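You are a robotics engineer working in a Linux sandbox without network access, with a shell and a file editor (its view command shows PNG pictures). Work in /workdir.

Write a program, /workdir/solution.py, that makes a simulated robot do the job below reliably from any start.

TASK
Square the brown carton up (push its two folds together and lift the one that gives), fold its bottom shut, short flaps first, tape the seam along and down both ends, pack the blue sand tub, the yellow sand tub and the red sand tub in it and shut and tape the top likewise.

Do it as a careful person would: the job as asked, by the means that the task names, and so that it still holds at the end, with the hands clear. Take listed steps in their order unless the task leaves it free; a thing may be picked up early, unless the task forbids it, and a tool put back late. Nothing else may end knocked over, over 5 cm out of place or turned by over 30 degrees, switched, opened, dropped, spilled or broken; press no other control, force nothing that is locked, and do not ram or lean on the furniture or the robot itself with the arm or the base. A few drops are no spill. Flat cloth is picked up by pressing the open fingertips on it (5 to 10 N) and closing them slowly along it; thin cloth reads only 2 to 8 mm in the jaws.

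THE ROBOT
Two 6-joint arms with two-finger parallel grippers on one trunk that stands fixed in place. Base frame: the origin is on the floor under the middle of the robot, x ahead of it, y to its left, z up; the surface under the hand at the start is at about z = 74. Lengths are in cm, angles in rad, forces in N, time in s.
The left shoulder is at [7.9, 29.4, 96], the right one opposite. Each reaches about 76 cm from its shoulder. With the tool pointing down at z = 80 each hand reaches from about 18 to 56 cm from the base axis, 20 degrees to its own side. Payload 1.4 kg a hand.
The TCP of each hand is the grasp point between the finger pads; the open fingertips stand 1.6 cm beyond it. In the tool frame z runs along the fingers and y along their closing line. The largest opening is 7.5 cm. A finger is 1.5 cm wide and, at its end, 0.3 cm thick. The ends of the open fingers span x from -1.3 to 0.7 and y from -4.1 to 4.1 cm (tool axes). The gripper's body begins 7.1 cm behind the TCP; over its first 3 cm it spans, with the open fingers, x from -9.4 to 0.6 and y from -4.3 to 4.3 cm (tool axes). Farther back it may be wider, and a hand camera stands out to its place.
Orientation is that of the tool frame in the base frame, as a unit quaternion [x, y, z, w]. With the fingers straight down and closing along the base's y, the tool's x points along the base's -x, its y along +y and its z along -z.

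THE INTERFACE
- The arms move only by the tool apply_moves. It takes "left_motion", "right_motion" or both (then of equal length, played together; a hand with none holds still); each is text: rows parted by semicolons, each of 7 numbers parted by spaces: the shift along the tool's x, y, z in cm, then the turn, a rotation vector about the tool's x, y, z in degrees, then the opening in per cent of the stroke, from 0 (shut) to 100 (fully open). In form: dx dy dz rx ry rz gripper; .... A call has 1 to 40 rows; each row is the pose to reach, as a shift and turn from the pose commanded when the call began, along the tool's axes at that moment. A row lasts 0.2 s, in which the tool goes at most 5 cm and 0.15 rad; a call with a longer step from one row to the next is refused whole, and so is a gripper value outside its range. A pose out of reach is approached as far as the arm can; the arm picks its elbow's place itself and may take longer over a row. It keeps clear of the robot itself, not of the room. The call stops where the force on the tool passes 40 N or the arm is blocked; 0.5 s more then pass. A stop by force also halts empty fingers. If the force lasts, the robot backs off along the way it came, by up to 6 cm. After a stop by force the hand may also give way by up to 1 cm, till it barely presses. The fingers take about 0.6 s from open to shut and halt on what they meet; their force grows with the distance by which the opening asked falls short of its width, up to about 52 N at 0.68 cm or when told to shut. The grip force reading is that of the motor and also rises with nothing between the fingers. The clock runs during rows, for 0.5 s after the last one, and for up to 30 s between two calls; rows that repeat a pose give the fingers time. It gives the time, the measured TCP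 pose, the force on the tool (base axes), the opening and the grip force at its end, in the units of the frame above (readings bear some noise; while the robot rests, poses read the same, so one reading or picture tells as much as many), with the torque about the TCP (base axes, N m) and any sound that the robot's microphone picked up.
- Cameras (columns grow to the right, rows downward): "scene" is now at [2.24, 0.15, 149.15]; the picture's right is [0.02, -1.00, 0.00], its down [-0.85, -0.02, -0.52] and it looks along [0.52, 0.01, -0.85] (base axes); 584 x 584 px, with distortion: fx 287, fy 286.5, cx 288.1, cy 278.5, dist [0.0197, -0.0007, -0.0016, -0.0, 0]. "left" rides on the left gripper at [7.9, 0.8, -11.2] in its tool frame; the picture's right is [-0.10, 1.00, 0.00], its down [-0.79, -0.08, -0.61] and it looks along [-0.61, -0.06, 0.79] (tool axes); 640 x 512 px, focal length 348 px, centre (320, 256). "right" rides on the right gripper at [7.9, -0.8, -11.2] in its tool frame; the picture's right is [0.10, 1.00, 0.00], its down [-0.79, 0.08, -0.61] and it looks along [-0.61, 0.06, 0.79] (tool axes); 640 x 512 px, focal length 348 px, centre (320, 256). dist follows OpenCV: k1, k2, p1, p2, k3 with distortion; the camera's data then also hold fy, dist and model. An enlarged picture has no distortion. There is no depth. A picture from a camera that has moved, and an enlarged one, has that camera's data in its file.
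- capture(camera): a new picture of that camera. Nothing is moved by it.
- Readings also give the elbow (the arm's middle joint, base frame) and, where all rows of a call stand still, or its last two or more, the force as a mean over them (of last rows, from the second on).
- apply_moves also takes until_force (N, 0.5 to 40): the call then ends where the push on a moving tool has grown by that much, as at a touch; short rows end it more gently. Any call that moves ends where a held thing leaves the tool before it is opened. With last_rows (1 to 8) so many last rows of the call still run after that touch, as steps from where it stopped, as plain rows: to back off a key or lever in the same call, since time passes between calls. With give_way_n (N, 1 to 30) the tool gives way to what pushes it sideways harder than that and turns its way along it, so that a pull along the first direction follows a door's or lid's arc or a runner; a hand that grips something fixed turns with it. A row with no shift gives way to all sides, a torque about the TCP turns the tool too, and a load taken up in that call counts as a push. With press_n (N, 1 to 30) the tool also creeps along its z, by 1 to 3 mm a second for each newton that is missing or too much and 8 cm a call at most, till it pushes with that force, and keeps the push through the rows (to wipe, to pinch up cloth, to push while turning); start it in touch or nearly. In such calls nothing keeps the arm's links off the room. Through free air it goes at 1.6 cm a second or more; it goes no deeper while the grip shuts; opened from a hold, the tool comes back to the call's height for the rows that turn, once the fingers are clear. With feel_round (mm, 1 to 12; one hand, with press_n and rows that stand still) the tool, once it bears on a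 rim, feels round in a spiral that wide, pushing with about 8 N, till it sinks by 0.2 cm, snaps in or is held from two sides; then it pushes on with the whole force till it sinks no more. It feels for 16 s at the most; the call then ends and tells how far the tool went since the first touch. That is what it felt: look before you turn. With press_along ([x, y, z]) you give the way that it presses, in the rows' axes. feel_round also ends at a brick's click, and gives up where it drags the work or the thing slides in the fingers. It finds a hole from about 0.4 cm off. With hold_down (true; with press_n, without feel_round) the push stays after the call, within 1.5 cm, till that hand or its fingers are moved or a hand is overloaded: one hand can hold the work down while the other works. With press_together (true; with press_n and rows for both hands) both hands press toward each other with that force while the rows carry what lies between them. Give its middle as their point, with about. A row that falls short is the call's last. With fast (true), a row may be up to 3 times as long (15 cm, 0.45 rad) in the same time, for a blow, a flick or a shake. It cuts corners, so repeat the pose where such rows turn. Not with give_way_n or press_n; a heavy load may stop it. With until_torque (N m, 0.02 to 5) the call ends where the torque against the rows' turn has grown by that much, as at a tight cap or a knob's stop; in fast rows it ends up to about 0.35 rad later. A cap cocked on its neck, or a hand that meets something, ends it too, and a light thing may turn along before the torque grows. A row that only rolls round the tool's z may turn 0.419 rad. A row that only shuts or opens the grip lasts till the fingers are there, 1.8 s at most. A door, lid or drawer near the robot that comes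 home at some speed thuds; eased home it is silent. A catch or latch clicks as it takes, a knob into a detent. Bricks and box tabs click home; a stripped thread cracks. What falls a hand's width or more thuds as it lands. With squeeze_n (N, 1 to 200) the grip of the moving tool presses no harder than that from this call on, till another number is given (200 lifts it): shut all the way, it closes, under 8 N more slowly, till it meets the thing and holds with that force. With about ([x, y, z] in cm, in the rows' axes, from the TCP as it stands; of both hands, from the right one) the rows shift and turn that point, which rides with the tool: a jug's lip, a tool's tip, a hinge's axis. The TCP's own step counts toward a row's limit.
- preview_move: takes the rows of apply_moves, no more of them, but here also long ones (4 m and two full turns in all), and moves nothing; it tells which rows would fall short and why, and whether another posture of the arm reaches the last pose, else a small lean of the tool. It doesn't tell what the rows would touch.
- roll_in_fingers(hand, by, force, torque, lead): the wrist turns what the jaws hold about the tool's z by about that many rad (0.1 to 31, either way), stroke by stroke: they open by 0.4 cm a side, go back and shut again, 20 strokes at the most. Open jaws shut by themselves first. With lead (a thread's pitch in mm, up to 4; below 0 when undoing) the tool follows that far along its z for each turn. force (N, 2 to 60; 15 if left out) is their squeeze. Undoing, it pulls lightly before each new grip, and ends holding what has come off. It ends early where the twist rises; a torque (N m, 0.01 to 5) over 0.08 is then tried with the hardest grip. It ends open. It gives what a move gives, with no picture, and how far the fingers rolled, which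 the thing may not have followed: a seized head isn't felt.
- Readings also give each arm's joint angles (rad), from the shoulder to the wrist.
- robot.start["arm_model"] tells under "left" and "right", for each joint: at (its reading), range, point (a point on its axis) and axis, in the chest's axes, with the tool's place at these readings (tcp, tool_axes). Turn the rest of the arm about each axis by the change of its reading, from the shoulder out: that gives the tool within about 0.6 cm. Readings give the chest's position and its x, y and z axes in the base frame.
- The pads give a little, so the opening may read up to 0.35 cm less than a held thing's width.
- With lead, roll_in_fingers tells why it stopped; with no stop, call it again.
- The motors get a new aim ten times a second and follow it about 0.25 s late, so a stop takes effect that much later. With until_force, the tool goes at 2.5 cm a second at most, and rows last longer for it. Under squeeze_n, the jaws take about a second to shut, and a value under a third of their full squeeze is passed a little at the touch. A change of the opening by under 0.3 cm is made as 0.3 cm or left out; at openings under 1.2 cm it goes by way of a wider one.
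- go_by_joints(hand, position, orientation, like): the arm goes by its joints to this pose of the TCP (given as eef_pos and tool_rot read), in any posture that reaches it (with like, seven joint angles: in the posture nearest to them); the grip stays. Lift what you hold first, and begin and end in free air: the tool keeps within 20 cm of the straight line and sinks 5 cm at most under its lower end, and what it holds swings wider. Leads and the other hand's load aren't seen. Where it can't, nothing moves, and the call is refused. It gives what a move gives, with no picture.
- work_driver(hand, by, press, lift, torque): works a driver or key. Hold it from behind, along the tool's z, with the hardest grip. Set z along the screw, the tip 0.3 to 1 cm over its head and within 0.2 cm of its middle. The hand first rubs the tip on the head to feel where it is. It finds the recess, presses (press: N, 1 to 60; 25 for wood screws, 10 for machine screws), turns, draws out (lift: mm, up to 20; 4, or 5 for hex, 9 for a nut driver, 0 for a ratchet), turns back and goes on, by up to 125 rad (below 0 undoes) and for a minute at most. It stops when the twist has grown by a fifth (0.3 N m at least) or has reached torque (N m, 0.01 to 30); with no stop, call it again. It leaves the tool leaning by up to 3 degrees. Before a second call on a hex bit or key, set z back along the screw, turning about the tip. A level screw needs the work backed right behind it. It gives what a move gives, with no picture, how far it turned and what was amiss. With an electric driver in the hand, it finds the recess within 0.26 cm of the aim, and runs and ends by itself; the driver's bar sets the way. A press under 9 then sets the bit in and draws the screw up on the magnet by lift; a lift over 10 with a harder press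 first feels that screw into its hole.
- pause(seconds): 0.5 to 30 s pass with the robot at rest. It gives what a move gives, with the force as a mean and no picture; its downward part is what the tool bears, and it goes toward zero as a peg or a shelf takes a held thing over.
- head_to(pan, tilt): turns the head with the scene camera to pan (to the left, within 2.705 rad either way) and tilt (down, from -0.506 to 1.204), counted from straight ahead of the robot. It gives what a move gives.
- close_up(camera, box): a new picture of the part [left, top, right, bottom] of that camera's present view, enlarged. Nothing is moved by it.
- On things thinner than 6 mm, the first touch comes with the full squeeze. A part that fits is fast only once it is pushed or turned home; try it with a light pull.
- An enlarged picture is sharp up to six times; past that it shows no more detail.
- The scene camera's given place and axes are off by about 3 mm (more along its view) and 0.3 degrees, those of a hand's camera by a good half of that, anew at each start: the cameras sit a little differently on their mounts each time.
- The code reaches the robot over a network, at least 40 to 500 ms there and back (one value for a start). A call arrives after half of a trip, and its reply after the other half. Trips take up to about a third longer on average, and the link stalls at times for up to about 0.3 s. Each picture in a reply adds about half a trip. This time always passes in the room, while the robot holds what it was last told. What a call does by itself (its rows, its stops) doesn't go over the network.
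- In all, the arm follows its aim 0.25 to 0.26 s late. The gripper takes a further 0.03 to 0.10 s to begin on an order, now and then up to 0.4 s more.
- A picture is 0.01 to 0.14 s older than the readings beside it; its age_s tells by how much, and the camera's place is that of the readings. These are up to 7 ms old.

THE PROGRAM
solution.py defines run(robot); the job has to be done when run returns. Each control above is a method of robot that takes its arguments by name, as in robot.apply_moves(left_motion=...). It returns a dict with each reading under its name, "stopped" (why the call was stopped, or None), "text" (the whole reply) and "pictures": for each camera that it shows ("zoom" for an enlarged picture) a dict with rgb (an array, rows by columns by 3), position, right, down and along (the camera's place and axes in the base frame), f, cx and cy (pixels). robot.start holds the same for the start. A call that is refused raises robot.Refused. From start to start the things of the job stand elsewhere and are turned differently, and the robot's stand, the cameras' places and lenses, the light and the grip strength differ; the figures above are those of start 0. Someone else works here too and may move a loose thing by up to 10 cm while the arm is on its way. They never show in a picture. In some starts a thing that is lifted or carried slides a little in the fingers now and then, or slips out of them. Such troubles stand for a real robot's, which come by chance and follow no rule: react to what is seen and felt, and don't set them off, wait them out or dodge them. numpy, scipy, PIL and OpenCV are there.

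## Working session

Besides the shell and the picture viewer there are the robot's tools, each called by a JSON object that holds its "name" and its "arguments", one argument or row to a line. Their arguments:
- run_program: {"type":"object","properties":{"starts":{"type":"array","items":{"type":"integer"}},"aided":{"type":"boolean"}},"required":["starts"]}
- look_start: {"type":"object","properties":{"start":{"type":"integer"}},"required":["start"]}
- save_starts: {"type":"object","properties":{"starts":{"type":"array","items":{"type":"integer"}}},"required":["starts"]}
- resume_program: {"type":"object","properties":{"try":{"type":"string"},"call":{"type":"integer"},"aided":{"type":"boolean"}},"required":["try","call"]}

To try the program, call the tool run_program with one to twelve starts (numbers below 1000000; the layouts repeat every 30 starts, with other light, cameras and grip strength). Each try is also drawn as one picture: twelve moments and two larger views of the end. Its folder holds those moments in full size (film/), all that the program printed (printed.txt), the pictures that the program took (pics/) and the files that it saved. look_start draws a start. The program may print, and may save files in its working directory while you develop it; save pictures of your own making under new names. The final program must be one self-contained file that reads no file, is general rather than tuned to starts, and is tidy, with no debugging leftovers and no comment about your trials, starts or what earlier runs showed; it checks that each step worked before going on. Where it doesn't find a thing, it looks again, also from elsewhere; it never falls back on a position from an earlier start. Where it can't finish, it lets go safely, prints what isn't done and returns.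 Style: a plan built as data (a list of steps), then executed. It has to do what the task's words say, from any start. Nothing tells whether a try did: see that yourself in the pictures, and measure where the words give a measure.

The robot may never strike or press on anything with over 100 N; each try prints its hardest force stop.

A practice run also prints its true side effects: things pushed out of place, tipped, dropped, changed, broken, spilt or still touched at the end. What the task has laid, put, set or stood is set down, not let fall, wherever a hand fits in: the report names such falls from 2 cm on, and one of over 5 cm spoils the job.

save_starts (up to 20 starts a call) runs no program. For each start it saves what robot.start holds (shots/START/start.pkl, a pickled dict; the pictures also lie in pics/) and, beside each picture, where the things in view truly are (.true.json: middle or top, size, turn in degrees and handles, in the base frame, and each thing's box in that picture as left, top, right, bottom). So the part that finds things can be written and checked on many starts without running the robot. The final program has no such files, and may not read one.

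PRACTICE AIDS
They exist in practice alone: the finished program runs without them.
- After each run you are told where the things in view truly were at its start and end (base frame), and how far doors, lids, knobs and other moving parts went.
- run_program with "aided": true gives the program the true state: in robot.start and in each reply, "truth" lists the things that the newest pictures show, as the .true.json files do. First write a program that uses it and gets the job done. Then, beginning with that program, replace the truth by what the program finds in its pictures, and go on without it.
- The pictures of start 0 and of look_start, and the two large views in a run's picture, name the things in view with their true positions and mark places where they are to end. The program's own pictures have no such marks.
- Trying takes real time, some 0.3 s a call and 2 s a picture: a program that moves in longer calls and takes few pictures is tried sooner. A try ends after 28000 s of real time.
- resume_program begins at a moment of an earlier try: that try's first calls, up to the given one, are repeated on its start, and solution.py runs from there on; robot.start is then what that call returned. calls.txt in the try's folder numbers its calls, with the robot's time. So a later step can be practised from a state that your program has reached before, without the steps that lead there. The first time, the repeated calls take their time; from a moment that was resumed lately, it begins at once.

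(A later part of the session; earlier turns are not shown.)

```bash
cd /workdir && cat src/a_base.py
```

```text
"""Erect a flat carton, tape its bottom, pack three sand tubs, and tape its top.

Lengths are in cm, forces in N, and angles in degrees except for joint angles.
"""
import math
import re
from collections import namedtuple
from functools import partial
from itertools import product, takewhile

import cv2
import numpy as np
from scipy import ndimage
from scipy.optimize import least_squares, minimize
from scipy.spatial.transform import Rotation

X, Y, Z = np.eye(3)
HANDS = ('left', 'right')
TABLE = 74.0
STROKE = 7.5


class Trouble(Exception):
    """A step could not be done, or did not have its effect."""


# ---------------------------------------------------------------- geometry

def vec(*values):
    return np.array(values, float)


def norm(v):
    return float(np.linalg.norm(v))


def unit(v):
    return np.asarray(v, float) / norm(v)


def cos(deg):
    return math.cos(math.radians(deg))


def sin(deg):
    return math.sin(math.radians(deg))


def toward(deg):
    return vec(cos(deg), sin(deg), 0)


def heading(v):
    return math.degrees(math.atan2(v[1], v[0]))


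def wrap(deg, period=360):
    return (deg + period / 2) % period - period / 2


def level(p, z):
    return vec(p[0], p[1], z)


def turn(axis, deg):
    return Rotation.from_rotvec(unit(axis) * math.radians(deg)).as_matrix()


def rotvec(R):
    return Rotation.from_matrix(R).as_rotvec()


def blend(R0, R1, t):
    return R0 @ Rotation.from_rotvec(t * rotvec(R0.T @ R1)).as_matrix()


def frame(z, y):
    """Tool axes with the fingers along z, closing as nearly as can be along y."""
    z = unit(z)
    y = unit(y - z * np.dot(y, z))
    return np.column_stack([np.cross(y, z), y, z])


def lean(azimuth, tilt=0.0, roll=0.0):
    """Tool axes with the fingers tilted from straight down toward an azimuth."""
    return turn(Z, azimuth) @ turn(Y, -tilt) @ np.diag([-1.0, 1.0, -1.0]) @ turn(Z, roll)


class Block(namedtuple('Block', 'centre yaw half')):
    """An upright box that the arms keep clear of when they travel."""

    def gap(self, balls):
        d = np.abs((balls[:, :3] - self.centre) @ turn(Z, self.yaw)) - self.half
        return np.linalg.norm(np.maximum(d, 0), axis=1) + np.minimum(d.max(1), 0) - balls[:, 3]


def ball_gap(a, b):
    return (np.linalg.norm(a[:, None, :3] - b[None, :, :3], axis=2) - a[:, None, 3] - b[None, :, 3]).min()


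# ---------------------------------------------------------------- arms

TCP = vec(0, 0, 0)
TIP = vec(-0.3, 0, 1.6)
WRIST = vec(-4.4, 0, -16.6)
STRAIGHT_ELBOW = 0.3
YIELD = 0.15
GREATEST_LEAD = 10.0
JOINT_STIFFNESS = vec(80, 80, 80, 10, 10, 10)
FINGER_BALLS = np.array([[-0.3, 0, 0.5, 1.1], [-1.2, 0, -2, 1.6], [-2.8, 0, -5, 2.4]])
HAND_BALLS = np.array([[x, y, -8.8, 2.6] for x in (-7.2, -4.4, -1.6) for y in (-2.6, 2.6)]
                      + [[-4.4, 0, -12.5, 3.4], [*WRIST, 3.6], [2, 0, -12.5, 1.2], [5, 0, -12.5, 1.2], [8.2, 0, -12, 1.9]])

Way = namedtuple('Way', 'p R grip force', defaults=(None, None, None, None))
Way.__doc__ = 'Where the working point goes, the tool axes, the opening (%) and the push; None keeps what it was.'
NO_PUSH = vec(0, 0, 0)


class Arm:
    """One arm: its kinematics, the error of its readings, and what it has been told."""

    def __init__(self, name, model, chest):
        self.name = name
        self.used = [i for i, axis in enumerate(model['axis']) if norm(axis) > 0.5]
        self.q0 = np.array(model['at'])[self.used]
        self.low, self.high = np.array(model['range'])[self.used].T
        self.low[2] = STRAIGHT_ELBOW
        self.points = np.array(model['point'])[self.used] + chest
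        self.axes = np.array([unit(model['axis'][i]) for i in self.used])
        self.skews = [np.cross(np.eye(3), axis) for axis in self.axes]
        self.p0 = np.array(model['tcp']) + chest
        self.R0 = Rotation.from_matrix(np.array(model['tool_axes']).T).as_matrix()
        self.dq, self.dp = np.zeros(6), np.zeros(3)
        self.point = TIP
        self.release()
        self.q = self.width = self.command = self.aim = self.grip = self.camera = None
        self.force = self.last_push = NO_PUSH

    def take(self, weight, weight_at, balls, put_back):
        """Note what the hand now holds, and how that can be set down safely."""
        self.weight, self.weight_at, self.held, self.put_back = weight, weight_at, balls, put_back

    def release(self):
        self.take(0.0, TCP, np.zeros((0, 4)), None)

    def chain(self, q):
        """The tool's pose, and each joint's point and axis, as the robot reckons them."""
        R, shift, points, axes = np.eye(3), np.zeros(3), [], []
        for K, axis, p, d in zip(self.skews, self.axes, self.points, q - self.q0):
            points.append(R @ p + shift)
            axes.append(R @ axis)
            step = np.eye(3) + math.sin(d) * K + (1 - math.cos(d)) * K @ K
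            shift = shift + R @ (p - step @ p)
            R = R @ step
        return R @ self.p0 + shift, R @ self.R0, np.array(points), np.array(axes)

    def fk(self, q):
        p, R = self.chain(q + self.dq)[:2]
        return p + self.dp, R

    def ik(self, p, R, q, true=True):
        """Joint angles for a TCP pose, and their margin to the limits (below 0: out of reach)."""
        dq, dp = (self.dq, self.dp) if true else (0, 0)
        for _ in range(40):
            p1, R1, points, axes = self.chain(q + dq)
            error = np.r_[(p - dp - p1) / 20, rotvec(R @ R1.T)]
            if np.abs(error).max() < 1e-4:
                break
            J = np.vstack([np.cross(axes, p1 - points).T / 20, axes.T])
            step = np.linalg.solve(J.T @ J + 1e-4 * np.eye(6), J.T @ error)
            q = np.clip(q + step * min(1, 0.4 / np.abs(step).max()), self.low, self.high)
        miss = np.abs(error).max()
        return q, (min((q - self.low).min(), (self.high - q).min()) if miss < 3e-3 else -miss)

    def solve(self, p, R):
        wrist = p + R @ WRIST - self.points[0]
        swing = self.axes[0][2] * math.atan2(wrist[1], wrist[0])
        seeds = [self.q] + [vec(swing, *rest, 1.57, roll) for roll in (0, -1.5, 1.5)
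                            for rest in ((0.5, 1.6, 0.5), (0.3, 2.2, -0.8))]
        best = None
        for seed in seeds:
            best = max(filter(None, (best, self.ik(p, R, seed))), key=lambda found: found[1])
            if best[1] > 0:
                break
        return best

    def closest(self, p, R, q):
        """Joint angles for a TCP pose. Near the joints' limits the working point keeps its place, and the tool turns a little."""
        q, margin = self.ik(p, R, q)
        low, high = self.low + (0.03, 0.03, 0.12, 0.03, 0.03, 0.03), self.high - 0.03
        if margin > 0 and (low < q).all() and (q < high).all():
            return q

        def misses(q):
            p1, R1 = self.fk(q)
            return np.r_[p1 - p + (R1 - R) @ self.point, 5 * rotvec(R1 @ R.T)]

        fit = least_squares(misses, np.clip(q, low + 1e-6, high - 1e-6), bounds=(low, high))
        dev_closest(self, p, fit)  #DEV
        if norm(fit.fun) > 1.25:
            raise Trouble('the %s hand cannot reach its place' % self.name)
        return fit.x

    def ease(self, ways):
        """How well all these ways are within reach: the least margin to a joint's limit, as far as that matters."""
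        return min(0.2, *(self.solve(way.p - way.R @ self.point, way.R)[1] for way in ways))

    def sag(self, q, force):
        """How far the soft joints yield while the tool carries its load and pushes with this force."""
        p, R, points, axes = self.chain(q + self.dq)
        torque = np.cross(p + R @ self.point - points, -force) + np.cross(p + R @ self.weight_at - points, -self.weight * Z)
        return (torque * axes).sum(1) / 100 / JOINT_STIFFNESS

    def balls(self, q, grip=None):
        """Spheres (x, y, z, radius) that cover the arm and what it holds."""
        p, R, points, axes = self.chain(q + self.dq)
        spread = vec(0, (self.grip if grip is None else grip) / 200 * STROKE, 0, 0)
        tool = np.vstack([FINGER_BALLS + spread, FINGER_BALLS - spread, HAND_BALLS, self.held])
        wrist, along = p + R @ WRIST, unit(points[3] - points[2])
        across = np.cross(axes[2], along)
        knee = points[2] + 6 * along + 5.5 * across * np.sign(across[2])
        parts = [np.c_[p + tool[:, :3] @ R.T, tool[:, 3]],
                 [[*(wrist + 6.3 * unit(points[4] - wrist)), 3.7], [*points[2], 6], [*(wrist + points[3]) / 2, 3.8]],
                 np.c_[np.linspace(knee, points[3], 7), np.full(7, 3.9)],
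                 np.c_[np.linspace(points[1], points[2], 7), np.full(7, 3.9)]]
        return np.vstack(parts) + np.r_[self.dp, 0]

    def reckon_aim(self):
        """Work out from the command where the hand has been sent."""
        q = self.ik(*self.command, self.q, true=False)[0]
        self.aim = self.fk(q + self.sag(q, self.force))

    def settle(self):
        """At the start and after a stop, the arm is commanded to where it stands."""
        self.command, self.force = self.chain(self.q)[:2], NO_PUSH
        self.reckon_aim()

    def at(self):
        """Where the working point is."""
        p, R = self.fk(self.q)
        return p + R @ self.point

    def goal(self):
        """Where the working point has been sent."""
        return self.aim[0] + self.aim[1] @ self.point


# ---------------------------------------------------------------- pictures

class View:
    """A picture with its camera."""

    def __init__(self, picture):
        self.rgb = np.asarray(picture['rgb'])
        self.p = np.array(picture['position'], float)
        self.R = np.array([picture['right'], picture['down'], picture['along']], float)
        self.K = np.array([[picture['f'], 0, picture['cx']], [0, picture.get('fy', picture['f']), picture['cy']], [0, 0, 1]], float)
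        self.dist = np.array(picture.get('dist', np.zeros(5)), float)

    def pixel(self, points):
        c = (np.asarray(points, float) - self.p) @ self.R.T
        depth = np.maximum(c[..., 2], 0.5)
        x, y = c[..., 0] / depth, c[..., 1] / depth
        if self.dist.any():
            k1, k2, p1, p2, k3 = self.dist
            r2 = x * x + y * y
            gain = 1 + r2 * (k1 + r2 * (k2 + r2 * k3))
            x, y = x * gain + 2 * p1 * x * y + p2 * (r2 + 2 * x * x), y * gain + p1 * (r2 + 2 * y * y) + 2 * p2 * x * y
        return np.stack([self.K[0, 0] * x + self.K[0, 2], self.K[1, 1] * y + self.K[1, 2]], -1)

    def ray(self, pixels):
        pixels = np.asarray(pixels, float)
        flat = cv2.undistortPoints(pixels.reshape(-1, 1, 2), self.K, self.dist).reshape(-1, 2)
        return (np.c_[flat, np.ones(len(flat))] @ self.R).reshape(pixels.shape[:-1] + (3,))

    def on_level(self, pixels, z):
        d = self.ray(pixels)
        return self.p + d * ((z - self.p[2]) / d[..., 2])[..., None]

    def sample(self, image, points):
        """An image's values where a grid of points is seen."""
        pixels = self.pixel(points).astype(np.float32)
        return cv2.remap(image, pixels[..., 0], pixels[..., 1], cv2.INTER_LINEAR)

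    def scale(self, point):
        """Pixels per cm at a point."""
        return self.K[0, 0] / np.maximum((np.asarray(point) - self.p) @ self.R[2], 1)


# ---------------------------------------------------------------- the robot

class Rig:
    """Moves the arms in true coordinates, with pushes, and takes pictures."""

    def __init__(self, robot):
        self.robot = robot
        start = robot.start
        start = dev_start(start)  #DEV
        chest = np.array(start['chest position'], float)
        self.arms = {hand: Arm(hand, start['arm_model'][hand], chest) for hand in HANDS}
        self.left, self.right = self.arms.values()
        self.blocks = {}
        self.scene = self.head = None
        self.sounds = ''
        self.read(start)
        for arm in self.arms.values():
            arm.grip = min(100.0, arm.width / STROKE * 100)
            arm.settle()
            view, (p, R) = View(start['pictures'][arm.name]), arm.command
            arm.camera = (view.p - p) @ R, view.R @ R

    def read(self, reply):
        dev_read(self, reply)  #DEV
        self.sounds += ''.join(line for line in reply.get('text', '').split('\n') if line.startswith('heard:'))
        for hand, arm in self.arms.items():
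            if hand + '_eef_pos' in reply:
                pose = np.array(reply[hand + '_eef_pos'], float), Rotation.from_quat(reply[hand + '_tool_rot']).as_matrix()
                arm.q = arm.ik(*pose, np.array(reply[hand + '_joint angles'])[arm.used], true=False)[0]
                arm.width = reply[hand + '_width']
        return reply

    def heard(self):
        sounds, self.sounds = self.sounds, ''
        return sounds

    def move(self, left=None, right=None, step=3.0, swing=0.11, hold=0):
        """Take one or both hands through waypoints, by so many cm and rad a row at most."""
        ways = {self.arms[hand]: [w] if isinstance(w, Way) else w for hand, w in zip(HANDS, (left, right)) if w is not None}
        last = {arm: Way(arm.goal(), arm.aim[1], arm.grip, arm.force) for arm in ways}
        rows = {arm: [] for arm in ways}
        for k in range(max(map(len, ways.values()))):
            ahead = {arm: Way(*(old if new is None else new for old, new in zip(last[arm], w[min(k, len(w) - 1)])))
                     for arm, w in ways.items()}
            count = max(self.row_count(arm, last[arm], ahead[arm], step, swing) for arm in ways)
            for arm in ways:
                a, b = last[arm], ahead[arm]
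                rows[arm] += [Way(a.p + (b.p - a.p) * t, blend(a.R, b.R, t), b.grip, a.force + (b.force - a.force) * t)
                              for t in np.arange(1, count + 1) / count]
            last = ahead
        self.play(self.divided({arm: self.commands(arm, r + r[-1:] * hold) for arm, r in rows.items()}))

    def follow(self, only=1, **ways):
        """Take hands through waypoints, making up at each for how far the soft arms fell short (only along some axes)."""
        extras = {hand: np.zeros(3) for hand in ways}
        DEV['quiet'] = 1  #DEV
        for row in zip(*ways.values()):
            self.move(step=1, **{hand: way._replace(p=way.p + extras[hand]) for hand, way in zip(ways, row)})
            dev_follow(self, ways, row, extras)  #DEV
            for hand, way in zip(ways, row):
                extra = extras[hand] + 0.8 * only * (way.p - self.arms[hand].at())
                extras[hand] = extra / max(1, norm(extra) / 3)
        DEV['quiet'] = 0  #DEV

    def feel(self, arm, place):
        """From just above a surface, lower a hand by a slowly growing push, and return the height at which it bears."""
        for _ in range(5):
            self.move(**{arm.name: [Way(place, force=-push * Z) for push in np.linspace(0, 7, 11)]}, step=0.6)
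            sunk, place = (place - arm.at())[2], level(place, arm.at()[2])
            if sunk < 0.5:
                return place[2] + YIELD
        raise Trouble('there is nothing under the %s hand' % arm.name)

    @staticmethod
    def row_count(arm, a, b, step, swing):
        push = norm(b.force - a.force)
        shift = max(norm(b.p - a.p) / step, norm(b.p - a.p - (b.R - a.R) @ arm.point) / 3.5)
        return max(1, math.ceil(max(shift + push / 2, norm(rotvec(a.R.T @ b.R)) / swing + push / 4) - 1e-6))

    @staticmethod
    def commands(arm, rows):
        """Each row with the pose that has to be commanded for it. A command too far ahead would count as a blocked arm."""
        q, out = arm.q, []
        for row in rows:
            q = arm.closest(row.p - row.R @ arm.point, row.R, q)
            dev_row(arm, q, min((q - arm.low).min(), (arm.high - q).min()))  #DEV
            sag = arm.sag(q, row.force)
            sag /= max(1, norm(arm.chain(q - sag)[0] - arm.chain(q)[0]) / GREATEST_LEAD)
            out.append((row, arm.chain(np.clip(q - sag, arm.low + 0.01, arm.high - 0.01))[:2]))
        return out

    @staticmethod
    def divided(plans):
        """Split any row whose command is too far from the one before it."""
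        out = {arm: [(None, arm.command)] for arm in plans}
        for rows in zip(*plans.values()):
            jumps = [(arm, row, *out[arm][-1][1], *command) for arm, (row, command) in zip(plans, rows)]
            count = 1 + int(max(max(norm(p - p0) / 4.9, norm(rotvec(R0.T @ R)) / 0.147) for _, _, p0, R0, p, R in jumps))
            for arm, row, p0, R0, p, R in jumps:
                out[arm] += [(row, (p0 + (p - p0) * t, blend(R0, R, t))) for t in np.arange(1, count + 1) / count]
        return {arm: plan[1:] for arm, plan in out.items()}

    def play(self, plans, restarts=2):
        """Send the rows. Pushing hands are at times reported blocked though they are on their way; then they go on."""
        part = {arm: plan[:40] for arm, plan in plans.items()}
        motion = {}
        for arm, plan in part.items():
            p0, R0 = arm.command
            motion[arm.name + '_motion'] = ';'.join(
                ' '.join('%.3f' % v for v in (*(R0.T @ (p - p0)), *np.degrees(rotvec(R0.T @ R)), row.grip))
                for row, (p, R) in plan)
        try:
            reply = self.read(self.robot.apply_moves(**motion))
        except self.robot.Refused as refusal:
            raise Trouble('a move was refused: %s' % refusal) from None
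        blocked = re.search(r'row (\d+).*blocked', reply['stopped'] or '')
        done = int(blocked[1]) if blocked else 40
        for arm, plan in part.items():
            row, arm.command = plan[:done][-1]
            arm.aim, arm.grip, arm.force = (row.p - row.R @ arm.point, row.R), row.grip, row.force
            arm.last_push = row.force
        dev_moved(self, part, reply)  #DEV
        if reply['stopped'] or 'out of reach' in reply['text']:
            astray = max(norm(arm.at() - arm.goal()) - 0.12 * norm(arm.force) for arm in part)
            for arm in part:
                arm.settle()
            if not (blocked and restarts and astray < 1.8):
                raise Trouble('a move was stopped: %s' % (reply['stopped'] or 'out of reach'))
            self.play(self.divided({arm: plan[done - 1:] for arm, plan in plans.items()}), restarts - 1)
        elif any(plan[40:] for plan in plans.values()):
            self.play({arm: plan[40:] for arm, plan in plans.items()}, restarts)

    def clearance(self, arm, q, other, grip=None):
        balls = arm.balls(q, grip)
        return min([ball_gap(balls, other) - 1] + [block.gap(balls).min() for block in self.blocks.values()])

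    def route(self, arm, end, grip):
        """Joint waypoints from where the arm is to the end, clear of the blocks and of the other arm."""
        start = arm.closest(*arm.aim, arm.q)
        other = next(a.balls(a.q) for a in self.arms.values() if a is not arm)
        ends = [(arm.fk(q)[0], self.clearance(arm, q, other, grip)) for q in (start, end)]

        def steps(a, b):
            return list(np.linspace(a, b, 2 + int(np.abs((b - a) * (3, 3, 2.5, 1.5, 1.2, 1)).max() / 0.16))[1:])

        def is_clear(q):
            p = arm.fk(q)[0]
            need = min([3.5] + [gap - 0.4 + 0.3 * max(0, norm(p - at) - 2) for at, gap in ends])
            return self.clearance(arm, q, other, grip) > need

        def grow(paths, target):
            path = min(paths, key=lambda path: norm(path[-1] - target))
            whole = steps(path[-1], target)
            free = list(takewhile(is_clear, whole))
            paths.append(path + free)
            return len(free) == len(whole)

        chance = np.random.default_rng(0)
        trees = [[start]], [[end]]
        for k in range(500):
            if grow(trees[k % 2], trees[1 - k % 2][-1][-1]):
                break
            bend = chance.normal(0, min(0.2 + k / 100, 0.8), 6) * (0.7, 1, 1, 1, 0.7, 0.3)
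            grow(trees[k % 2], np.clip(start + chance.uniform() * (end - start) + bend, arm.low + 0.2, arm.high - 0.2))
        else:
            log('NO WAY', np.round(start, 2), np.round(end, 2), [(f1(p), round(g, 1)) for p, g in ends])  #DEV
            raise Trouble('there is no free way for the %s hand' % arm.name)
        path = trees[0][-1] + trees[1][-1][-2::-1]
        for _ in range(40 if k else 0):
            i, j = sorted(chance.integers(len(path), size=2))
            cut = steps(path[i], path[j])
            if len(cut) < j - i and all(map(is_clear, cut)):
                path[i + 1:j + 1] = cut
        return path

    def travel(self, arm, way):
        """Take one hand through free air to a waypoint."""
        p = way.p - way.R @ arm.point
        end = arm.closest(p, way.R, arm.solve(p, way.R)[0])
        grip = arm.grip if way.grip is None else way.grip
        poses = [arm.fk(q) for q in self.route(arm, end, grip)]
        self.move(**{arm.name: [Way(p + R @ arm.point, R, grip, NO_PUSH) for p, R in poses]}, step=4.2, swing=0.135)

    def wait(self, seconds):
        self.read(self.robot.pause(seconds=seconds))

    def look(self, camera='scene'):
        view = View(self.read(self.robot.capture(camera=camera))['pictures'][camera])
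        if camera == 'scene':
            self.scene = view
        else:
            arm = self.arms[camera]
            p, R = arm.fk(arm.q)
            view.p, view.R = p + R @ arm.camera[0], arm.camera[1] @ R.T
        return view

    def face(self, pan, tilt):
        if self.head != (pan, tilt):
            self.head = pan, tilt
            self.read(self.robot.head_to(pan=pan, tilt=tilt))
            self.look()

    def zoom(self, point, radius):
        """An enlarged picture of the scene within so many cm of a point."""
        height, width = self.scene.rgb.shape[:2]
        half = min(radius * self.scene.scale(point), min(height, width) / 2 - 1)
        u, v = np.clip(self.scene.pixel(point), half, (width - half, height - half))
        reply = self.robot.close_up(camera='scene', box=[int(u - half), int(v - half), int(u + half), int(v + half)])
        return View(self.read(reply)['pictures']['zoom'])
```

```bash
cd /workdir && cat src/b_things.py src/c_work.py src/f_plan.py
```

```text
# ---------------------------------------------------------------- the things

HALF_LENGTH, HALF_WIDTH, HALF_HEIGHT, FLAP, BOARD = 11.0, 7.5, 5.05, 7.5, 0.35
END, SIDE = HALF_LENGTH + BOARD, HALF_WIDTH + BOARD

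COLOURS = ('blue', 'yellow', 'red')
TUB_RADIUS, TUB_HEIGHT, TRAY_FLOOR = 2.6, 4.2, 0.4


class Box(namedtuple('Box', 'centre yaw')):
    """The squared carton. s runs along its seam to the left, n across it away from the robot."""

    @property
    def s(self):
        return toward(self.yaw)

    @property
    def n(self):
        return toward(self.yaw - 90)

    @property
    def rim(self):
        return self.centre + HALF_HEIGHT * Z

    def block(self, above, near=SIDE, far=SIDE):
        """The room that it takes, with flaps that stand so high above its rim."""
        top = self.rim[2] + above
        return Block(level(self.centre + (far - near) / 2 * self.n, (top + TABLE) / 2), self.yaw,
                     vec(END, (near + far) / 2, (top - TABLE) / 2))


Gun = namedtuple('Gun', 'hub yaw')
Gun.__doc__ = "The tape gun lying on its side: the middle of its roll, and the heading from its handle to its head."

# Places on the gun, from the middle of its roll: toward its head, to its left, and up.
HANDLE = vec(-10.5, -2.6, -0.3)
ROLLER = vec(10.3, -6.0, 0)
GUN_MIDDLE = vec(-1, -1, 0)
GUN_WEIGHT = 4.5
GUN_HEIGHT = TABLE + 2.9
ROLLER_RADIUS = 1.2
GUN_BALLS = np.array([[3.9 * cos(a), 3.9 * sin(a), z, 1.8] for a in range(0, 360, 36) for z in (-1.4, 1.4)] + [[0, 0, 0, 3.4]]
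                     + [[f, -2.6, 0, 1.7] for f in (-8, -11, -14, -17.5)] + [[*ROLLER, 2.7], [6.5, -4, 0, 2.8]])


def gun_block(gun):
    return Block(level(gun.hub + turn(Z, gun.yaw) @ vec(-3.8, -0.95, 0), GUN_HEIGHT), gun.yaw, vec(15.4, 6.4, 2.9))


# ---------------------------------------------------------------- finding the things

PARKING = dict(left=Way(vec(22, 42, 97), lean(35, 20)), right=Way(vec(20, -50, 97), lean(-45, 10)))
HEAD_POSES = ((-0.35, 0.95), (-0.65, 0.85), (0.0, 0.85))
BOARDS_BEHIND = 41


class Job:
    """What is known of the things, and the places chosen for the work."""

    def __init__(self, robot):
        self.rig = Rig(robot)
        self.table = self.edge = self.right_end = None
        self.stance, self.carton, self.box = FLAT, np.zeros(8), None
        self.gun = self.gun_home = self.gun_rest = self.grasp = None
        self.flat = self.bench = self.taping = None

    @property
    def flaps(self):
        return self.carton[4:]

    def expect(self, stance=None, box=None, flaps=None):
        """Note how the carton now stands, so that it is looked for there and the arms keep clear of it."""
        self.stance = stance or self.stance
        if box:
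            self.carton[:4] = *box.centre[:2], box.yaw, SKEWS[self.stance]
        if flaps is not None:
            self.flaps[:] = flaps
        x, y, yaw, skew = self.carton[:4]
        self.box = Box(vec(x, y, TABLE) if self.stance == FLAT else carton_axes(self.stance, x, y, yaw, skew)[0], yaw)
        corners = np.vstack(carton_shape(self.stance, self.carton)) @ turn(Z, yaw)
        low, high = corners.min(0), corners.max(0)
        self.rig.blocks['carton'] = Block(turn(Z, yaw) @ (low + high) / 2, yaw, (high - low) / 2)


def park(job, *hands):
    """Take the hands out of the scene camera's view of the work."""
    for hand in hands or HANDS:
        arm = job.rig.arms[hand]
        arm.point = TIP
        if norm(arm.goal() - PARKING[hand].p) > 1:
            job.rig.travel(arm, PARKING[hand])


def glance(job, point=None, radius=None):
    """A picture of the scene or of a part of it, its colours, and the pixels that the arms hide."""
    view = job.rig.look() if point is None else job.rig.zoom(point, radius)
    hidden = silhouette(view, [], [arm.balls(arm.q) + (0, 0, 0, 0.8) for arm in job.rig.arms.values()]) > 0
    return view, Colours(view, job.table), hidden


def search(job, find):
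    """Find a thing; where that fails, look again with the head turned elsewhere."""
    try:
        for pose in HEAD_POSES:
            job.rig.face(*pose)
            try:
                return find()
            except Trouble as trouble:
                log('   SEARCH', pose, trouble)  #DEV
                failure = trouble
        raise failure
    finally:
        job.rig.face(*HEAD_POSES[0])


def table_patch(job, view, mask, z, least):
    """The places of the largest patch of a colour on the table."""
    image, places = plan_view(view, mask, z, (job.edge + 0.5, job.edge + BOARDS_BEHIND), (job.right_end + 6, 40))
    return places[largest_patch(ndimage.binary_fill_holes(image > 0.5), least)]


def see_table(job):
    job.table = table_colour(job.rig.look())
    view, colours, _ = glance(job)
    image, places = plan_view(view, colours.table, TABLE, (20, 75), (-100, 40), 0.5)
    top = largest_patch(image > 0.5, 2)
    job.edge = np.percentile(places[top.argmax(0), 0, 0][top.any(0) & (places[0, :, 1] > -60)], 30) + 1.2
    job.right_end = places[top][:, 1].min()
    job.rig.blocks['table'] = Block(vec(job.edge + 50, 0, TABLE - 10), 0, vec(50, 120, 10))
    job.rig.blocks['boards'] = Block(vec(job.edge + BOARDS_BEHIND + 17, 0, TABLE), 0, vec(20, 120, 60))


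def see_tray(job):
    view, colours, hidden = glance(job)
    middle, size, yaw = cv2.minAreaRect(table_patch(job, view, colours.dark & ~hidden, TABLE + 0.8, 3)[:, :2].astype(np.float32))
    if not 15 < min(size) <= max(size) < 24:
        raise Trouble('the tray is not found')
    job.rig.blocks['tray'] = Block(level(middle, TABLE), yaw, vec(size[0] / 2 - 0.3, size[1] / 2 - 0.3, 1.2))
    dev_seen('order tray', middle)  #DEV


def tub_block(lid):
    return Block(lid - TUB_HEIGHT / 2 * Z, 0, vec(2.4, 2.4, TUB_HEIGHT / 2))


def on_tray(job, place, margin=0.0):
    tray = job.rig.blocks['tray']
    return bool((np.abs((place - tray.centre) @ turn(Z, tray.yaw)) < tray.half - margin)[:2].all())


def find_lid(view, mask, z, x_range, y_range):
    """The middle of the patch that is most like a tub's lid, or None."""
    image, places = plan_view(view, mask, z - 0.4, x_range, y_range)
    radius = np.hypot(*np.mgrid[-16:17, -16:17]) / 4
    disc, ring = radius < 2.4, (radius > 3.2) & (radius < 4)
    likeness = cv2.filter2D(image, -1, disc / disc.sum() - ring / ring.sum(), borderType=cv2.BORDER_CONSTANT)
    best = places[np.unravel_index(likeness.argmax(), likeness.shape)]
    if likeness.max() > 0.6:
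        return level(places[(image > 0.5) & (np.linalg.norm(places - best, axis=2) < 3.6)].mean(0), z)


def gun_outline(job, view):
    """The pixels that the tape gun covers where it was last seen lying."""
    if 'gun' not in job.rig.blocks:
        return np.zeros(view.rgb.shape[:2], bool)
    return silhouette(view, [], [np.c_[job.gun.hub + GUN_BALLS[:, :3] @ turn(Z, job.gun.yaw).T, GUN_BALLS[:, 3] + 0.5]]) > 0


def see_tub(job, colour):
    """The middle of the top of a tub's lid."""
    def find():
        view, colours, _ = glance(job)
        mask = getattr(colours, colour) & ~gun_outline(job, view)
        for z in (TABLE + TUB_HEIGHT + TRAY_FLOOR, TABLE + TUB_HEIGHT):
            lid = find_lid(view, mask, z, (job.edge - 3, job.edge + BOARDS_BEHIND - 3), (job.right_end + 15, 45))
            if lid is None:
                raise Trouble('the %s tub is not found' % colour)
            if on_tray(job, lid):
                break
        return lid

    lid = search(job, find)
    job.rig.blocks[colour] = tub_block(lid)
    dev_seen(colour + ' sand tub', lid)  #DEV
    return lid


def table_top(job, view):
    """The pixels of the table between its edge and the boards behind."""
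    return silhouette(view, [[(x, y, TABLE) for x in (job.edge + 0.5, job.edge + BOARDS_BEHIND) for y in np.linspace(job.right_end + 10, 40, 20)]]) > 0


def fit_gun(job, view, colours, hidden, guesses):
    mask = colours.orange | colours.red
    near = (silhouette(view, [cylinder(guesses[0].hub, 22, 4)]) > 0) & (colours.red | ~mask | table_top(job, view))
    evidence = evidence_of(mask, hidden | ~near | colours.brown & ~mask)
    (x, y, yaw), misfit = fit_outline(view, evidence, lambda v: gun_shape(level(v, GUN_HEIGHT), turn(Z, v[2])),
                                      [vec(*gun.hub[:2], gun.yaw) for gun in guesses], (0.7, 0.7, 5))
    log('   GUN %.1f %.1f yaw %.1f misfit %.2f' % (x, y, yaw, misfit))  #DEV
    dev_overlay('gun', view, evidence, gun_shape(vec(x, y, GUN_HEIGHT), turn(Z, yaw)))  #DEV
    if misfit > 0.45:
        raise Trouble('the tape gun is not found')
    return Gun(vec(x, y, GUN_HEIGHT), wrap(yaw))


def see_gun(job):
    def look(*where):
        view, colours, hidden = glance(job, *where)
        return view, colours, hidden | (silhouette(view, carton_shape(job.stance, job.carton) if job.box else []) > 0)

    def find():
        view, colours, hidden = look()
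        hub = level(table_patch(job, view, (colours.orange | colours.red) & ~hidden, TABLE + 4, 12).mean(0), GUN_HEIGHT)
        return fit_gun(job, *look(hub - 5 * X, 24), [Gun(hub, yaw) for yaw in range(-180, 180, 15)])

    job.gun = search(job, find)
    job.rig.blocks['gun'] = gun_block(job.gun)
    dev_seen('red tape gun', job.rig.blocks['gun'].centre, job.gun.yaw)  #DEV
    return job.gun


def carton_evidence(job, view, colours, hidden):
    """Tape, the table's wooden edge and the pictures on the boards are brown too, so they count for little."""
    evidence = evidence_of(colours.brown, hidden | gun_outline(job, view) | colours.red | colours.yellow | colours.blue)
    evidence[(evidence > 0) & (colours.orange | ~table_top(job, view))] = 0.02
    return evidence


def fit_carton(job, view, evidence, stance, guesses):
    return fit_outline(view, evidence, partial(carton_shape, stance), guesses, (1, 1, 4, 4, 10, 10, 10, 10),
                       lambda v: ((v[3] - SKEWS[stance]) / 200) ** 2 + 1e-4 * np.abs(v[4:] - job.flaps).sum())


def carton_guesses(job, view, evidence, stance):
    spot = np.argwhere(largest_patch(evidence > 0.5, 3)).mean(0)[::-1]
    guesses = [np.r_[job.carton[:3], SKEWS[stance], job.flaps]] if job.box else []
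    for yaw in range(45, 180, 15):
        guess = np.r_[0, 0, yaw, SKEWS[stance], job.flaps]
        offset = np.vstack(carton_shape(stance, guess)).mean(0)
        guess[:2] = (view.on_level(spot, offset[2]) - offset)[:2]
        guesses.append(guess)
    return guesses


def see_box(job, stances=(), scan=()):
    """Find the carton in one of these stances, and measure the flaps named in scan."""
    def find():
        view, colours, hidden = glance(job)
        brown = carton_evidence(job, view, colours, hidden) > 0.5
        view, colours, hidden = glance(job, table_patch(job, view, brown, TABLE + 6 * (job.stance != FLAT), 6).mean(0), 26)
        evidence = carton_evidence(job, view, colours, hidden)
        fits = {stance: fit_carton(job, view, evidence, stance, carton_guesses(job, view, evidence, stance))
                for stance in stances or [job.stance]}
        stance = min(fits, key=lambda stance: fits[stance][1])
        values = np.r_[fits[stance][0][:4], job.flaps]
        if scan:
            values[4:] = flap_angles(view, colours.light, evidence, stance, values, scan)
        dev_carton(view, evidence, stance, values, fits.values())  #DEV
        if fits[stance][1] > 0.22:
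            raise Trouble('the carton is not found')
        return stance, values

    job.stance, job.carton = search(job, find)
    job.expect()
    return job.box


def confirm_box(job):
    """With the hands about to touch it, make sure that the carton is still where it was seen."""
    view, colours, hidden = glance(job, job.rig.blocks['carton'].centre, 26)
    evidence = carton_evidence(job, view, colours, hidden)
    values, misfit = fit_carton(job, view, evidence, job.stance, [job.carton])
    gain = outline_misfit(view, evidence, carton_shape(job.stance, np.r_[job.carton[:4], values[4:]])) - misfit
    log('   CONFIRM', f1(values[:4] - job.carton[:4]), 'misfit %.2f gain %.2f' % (misfit, gain))  #DEV
    if gain > 0.06 and (norm(values[:2] - job.carton[:2]) > 1.3 or abs(values[2] - job.carton[2]) > 7):
        raise Trouble('the carton has been moved')


def free_spot(job, x, y, yaw, length, width):
    """The place nearest to (x, y), to the right of the tray, where an outline of these half sizes is clear of it."""
    outline = [(a, b, 0) for a in np.linspace(-length, length, 13) for b in np.linspace(-width, width, 13)] @ turn(Z, yaw).T
    while job.rig.blocks['tray'].gap(np.c_[outline + (x, y, TABLE), np.zeros(len(outline))]).min() < 1.2:
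        y -= 0.25
    return vec(x, y, TABLE)


def survey(job):
    """Find everything, and choose the places to work at."""
    job.rig.blocks['things'] = Block(vec(75, 0, TABLE), 0, vec(47, 120, 8))
    park(job)
    search(job, partial(see_table, job))
    search(job, partial(see_tray, job))
    job.gun_home = see_gun(job)
    for colour in COLOURS:
        see_tub(job, colour)
    flat = see_box(job)
    del job.rig.blocks['things']
    home = job.gun_home.hub
    y = max(-20.5, home[1] + 27.5)
    job.flat = Box(free_spot(job, max(52, job.edge + 17), max(-19, home[1] + 35, min(flat.centre[1], -14)), 90, 11.4, 12.6), 90)
    x = max(46, job.edge + 10.5)
    yaw = 97 + 1.3 * (x - 46)
    job.bench = Box(free_spot(job, max(x, 51.1 + y / 4), y, yaw, END, SIDE + 1.5), yaw)
    job.taping = Box(free_spot(job, max(48, job.edge + 11), y, TAPING_YAW, END, SIDE), TAPING_YAW)
    hub = vec(max(53, job.edge + 14), job.taping.centre[1] - 24, GUN_HEIGHT)
    job.gun_rest = Gun(hub, heading(hub - job.rig.right.points[0]) + 70)
    log('SPOTS', job.edge, job.right_end, f1(job.flat.centre), f1(job.bench.centre), f1(job.taping.centre))  #DEV


# Poses (x, y, z, azimuth, tilt, roll) in which the scene camera sees a hand's landmarks against the table.
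SHOWING = dict(left=[(39, -24, 97, -20, 70, 85), (40, -25, 100, -95, 75, 0), (37, -19, 100, -90, 50, -85), (38, -21, 99, -80, 60, -100),
                     (52, -23, 91, -70, 75, -75), (54, -23, 90, -60, 75, -100), (49, -8, 99, -20, 70, -60), (51, -19, 87, 10, 70, -40)],
               right=[(48, -12, 91, 95, 60, 0), (43, -11, 96, 75, 75, -5), (44, -11, 90, 30, 70, -75), (44, -11, 97, 75, 75, 75),
                      (55, -14, 89, 85, 70, 105), (52, -21, 89, 75, 20, 65), (38, -13, 99, 15, 15, -15), (37, -31, 95, -45, 60, 55)])
TOUCHING = dict(left=((58, -70), (47, 0)), right=((47, 0), (20, 0)))


def on_flat(job, flat, hand):
    """A place on top of the flat carton, well inside the table's edge, for this hand's fingertips."""
    along, height = dict(left=(7, 0.87), right=(-14, 1.25))[hand]
    place = flat.centre + along * flat.s + height * Z
    return place + np.clip(job.edge + 5 - place[0], -2, 4) * flat.n


def calibrate(job, hand):
    """The readings are off by centimetres, so show the hand to the scene camera and touch the flat carton with it."""
    rig, arm = job.rig, job.rig.arms[hand]
    shots, touches = [], []
    arm.point = TCP
    for x, y, z, *angles in SHOWING[hand]:
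        rig.travel(arm, Way(vec(x, y, z), lean(*angles), 100))
        rig.wait(0.5)
        p, R = arm.fk(arm.q)
        view, colours, _ = glance(job, p + R @ vec(2, 0, -5), 15)
        shots.append((view, colours.light, arm.q))
    fit_arm(arm, shots, touches)
    arm.reckon_aim()
    park(job, hand)
    place = on_flat(job, see_box(job), hand)
    for tilt, roll in TOUCHING[hand]:
        rig.travel(arm, Way(place + 4 * Z, lean(heading(place - arm.points[0]), tilt, roll), 0))
        confirm_box(job)
        rig.feel(arm, place + Z)
        touches.append((arm.q, place[2] - YIELD))
        rig.move(**{hand: [Way(arm.at(), force=NO_PUSH), Way(level(arm.at(), place[2] + 4))]})
    pickle.dump(([(v.__dict__, l, q) for v, l, q in shots], touches, arm.camera), open('cal_%s.pkl' % hand, 'wb'))  #DEV
    if fit_arm(arm, shots, touches) < 6:
        raise Trouble('the %s hand is not seen well enough' % hand)
    arm.reckon_aim()
    park(job, hand)


# ---------------------------------------------------------------- the plan

Step = namedtuple('Step', 'name action check details back', defaults=(None, (), 0))
Step.__doc__ = 'Action and check take the job and the details; a step that fails is tried again from so many steps back.'
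ATTEMPTS = 4


def closing(end):
    return [
        Step('spread the long %s flaps' % end, spread, is_spread),
        Step('fold the short %s flaps' % end, fold_short_flaps, short_flaps_are_folded, back=1),
        Step('fold the near %s flap' % end, fold_long_flap, long_flap_is_folded, (NEAR,)),
        Step('fold the far %s flap' % end, fold_long_flap, long_flap_is_folded, (FAR,)),
        Step('lay the gun ready for the %s' % end, move_gun, gun_lies_at, ('gun_rest',)),
        Step('turn the carton for taping its %s' % end, swivel, is_turned, ('taping',)),
        Step('tape the %s' % end, tape, is_taped, back=2),
    ]


PLAN = [
    Step('find the things', survey),
    *[Step('calibrate the %s arm' % hand, calibrate, None, (hand,)) for hand in HANDS],
    Step('slide the flat carton into reach', slide_flat, flat_is_in_place),
    Step('square the carton', square, is_square, back=1),
    Step('stand the carton bottom up', stand, is_standing, (BOTTOM_UP,)),
    *closing('bottom'),
    Step('turn the carton back', swivel, is_turned, ('bench',)),
    Step('lay the carton down', lay_down, is_laid_down, back=1),
    Step('stand the carton upright', stand, is_standing, (UPRIGHT,)),
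    closing('top')[0],
    *[Step('pack the %s tub' % colour, pack, is_packed, (colour,)) for colour in COLOURS],
    *closing('top')[1:],
    Step('put the gun back', move_gun, gun_lies_at, ('gun_home',)),
]


def back_off(job, arm):
    """Stop pushing, let go of any flap and draw the hand out of the work."""
    def go(*ways):
        job.rig.move(**{arm.name: list(ways)}, step=1.3)

    def clearance():
        return min(block.gap(arm.balls(arm.q)).min() for block in job.rig.blocks.values())

    if arm.width < 1.2:
        arm.release()
    away = Z if arm.put_back else unit(0.8 * Z - arm.aim[1][:, 2])
    if 0.05 < arm.width < 0.7:
        away = -arm.aim[1][:, 2]
        go(Way(arm.at(), None, 40, NO_PUSH), Way(), Way(), Way())
    elif arm.last_push.any():
        go(Way(arm.at(), force=NO_PUSH), Way(arm.at() - 0.35 * arm.last_push))
    elif not arm.put_back and arm.grip < 1 < arm.width:
        go(Way(grip=100), Way(), Way(), Way())
    for _ in range(8):
        if clearance() > (0.5 if arm.put_back else 2):
            break
        go(Way(arm.goal() + 2.5 * away))


def recover(job):
    """Draw both hands back, set down what they hold and park them, as far as each of these can be done."""
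    if job.box:
        job.expect(flaps=(*np.minimum(job.flaps[:LEFT], 50), *job.flaps[LEFT:]))
    arms = job.rig.arms.values()
    moves = [partial(back_off, job, arm) for arm in arms]
    moves += [move for arm in arms for move in (lambda arm=arm: arm.put_back and arm.put_back(), partial(park, job, arm.name))]
    for move in moves:
        try:
            move()
        except Trouble as trouble:
            print('While recovering:', trouble)
            log('   RECOVER', trouble)  #DEV


def attempt(job, step):
    """Do a step and check it. A step that was cut short may have had its effect all the same."""
    done = True
    try:
        step.action(job, *step.details)
    except Trouble as trouble:
        print('Trouble with "%s": %s.' % (step.name, trouble))
        dev_trouble(trouble)  #DEV
        recover(job)
        done = False
    try:
        return step.check(job, *step.details) if step.check else done
    except Trouble as trouble:
        print('Cannot check "%s": %s.' % (step.name, trouble))
        dev_trouble(trouble)  #DEV
        return False


def run(robot):
    job = Job(robot)
    failures = [0] * len(PLAN)
    k = 0
    k = resume(job)  #DEV
    while k < len(PLAN):
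        log('==', k, PLAN[k].name)  #DEV
        if attempt(job, PLAN[k]):
            if mark(job, k): return  #DEV
            k += 1
            continue
        failures[k] += 1
        log('FAILED', k, PLAN[k].name)  #DEV
        if DEV_ONCE and sum(failures) >= DEV_ONCE: return  #DEV
        if failures[k] == ATTEMPTS:
            recover(job)
            print('Not done: %s.' % '; '.join(step.name for step in PLAN[k:]))
            return
        k -= PLAN[k].back
    print('The carton is packed and taped.')
```

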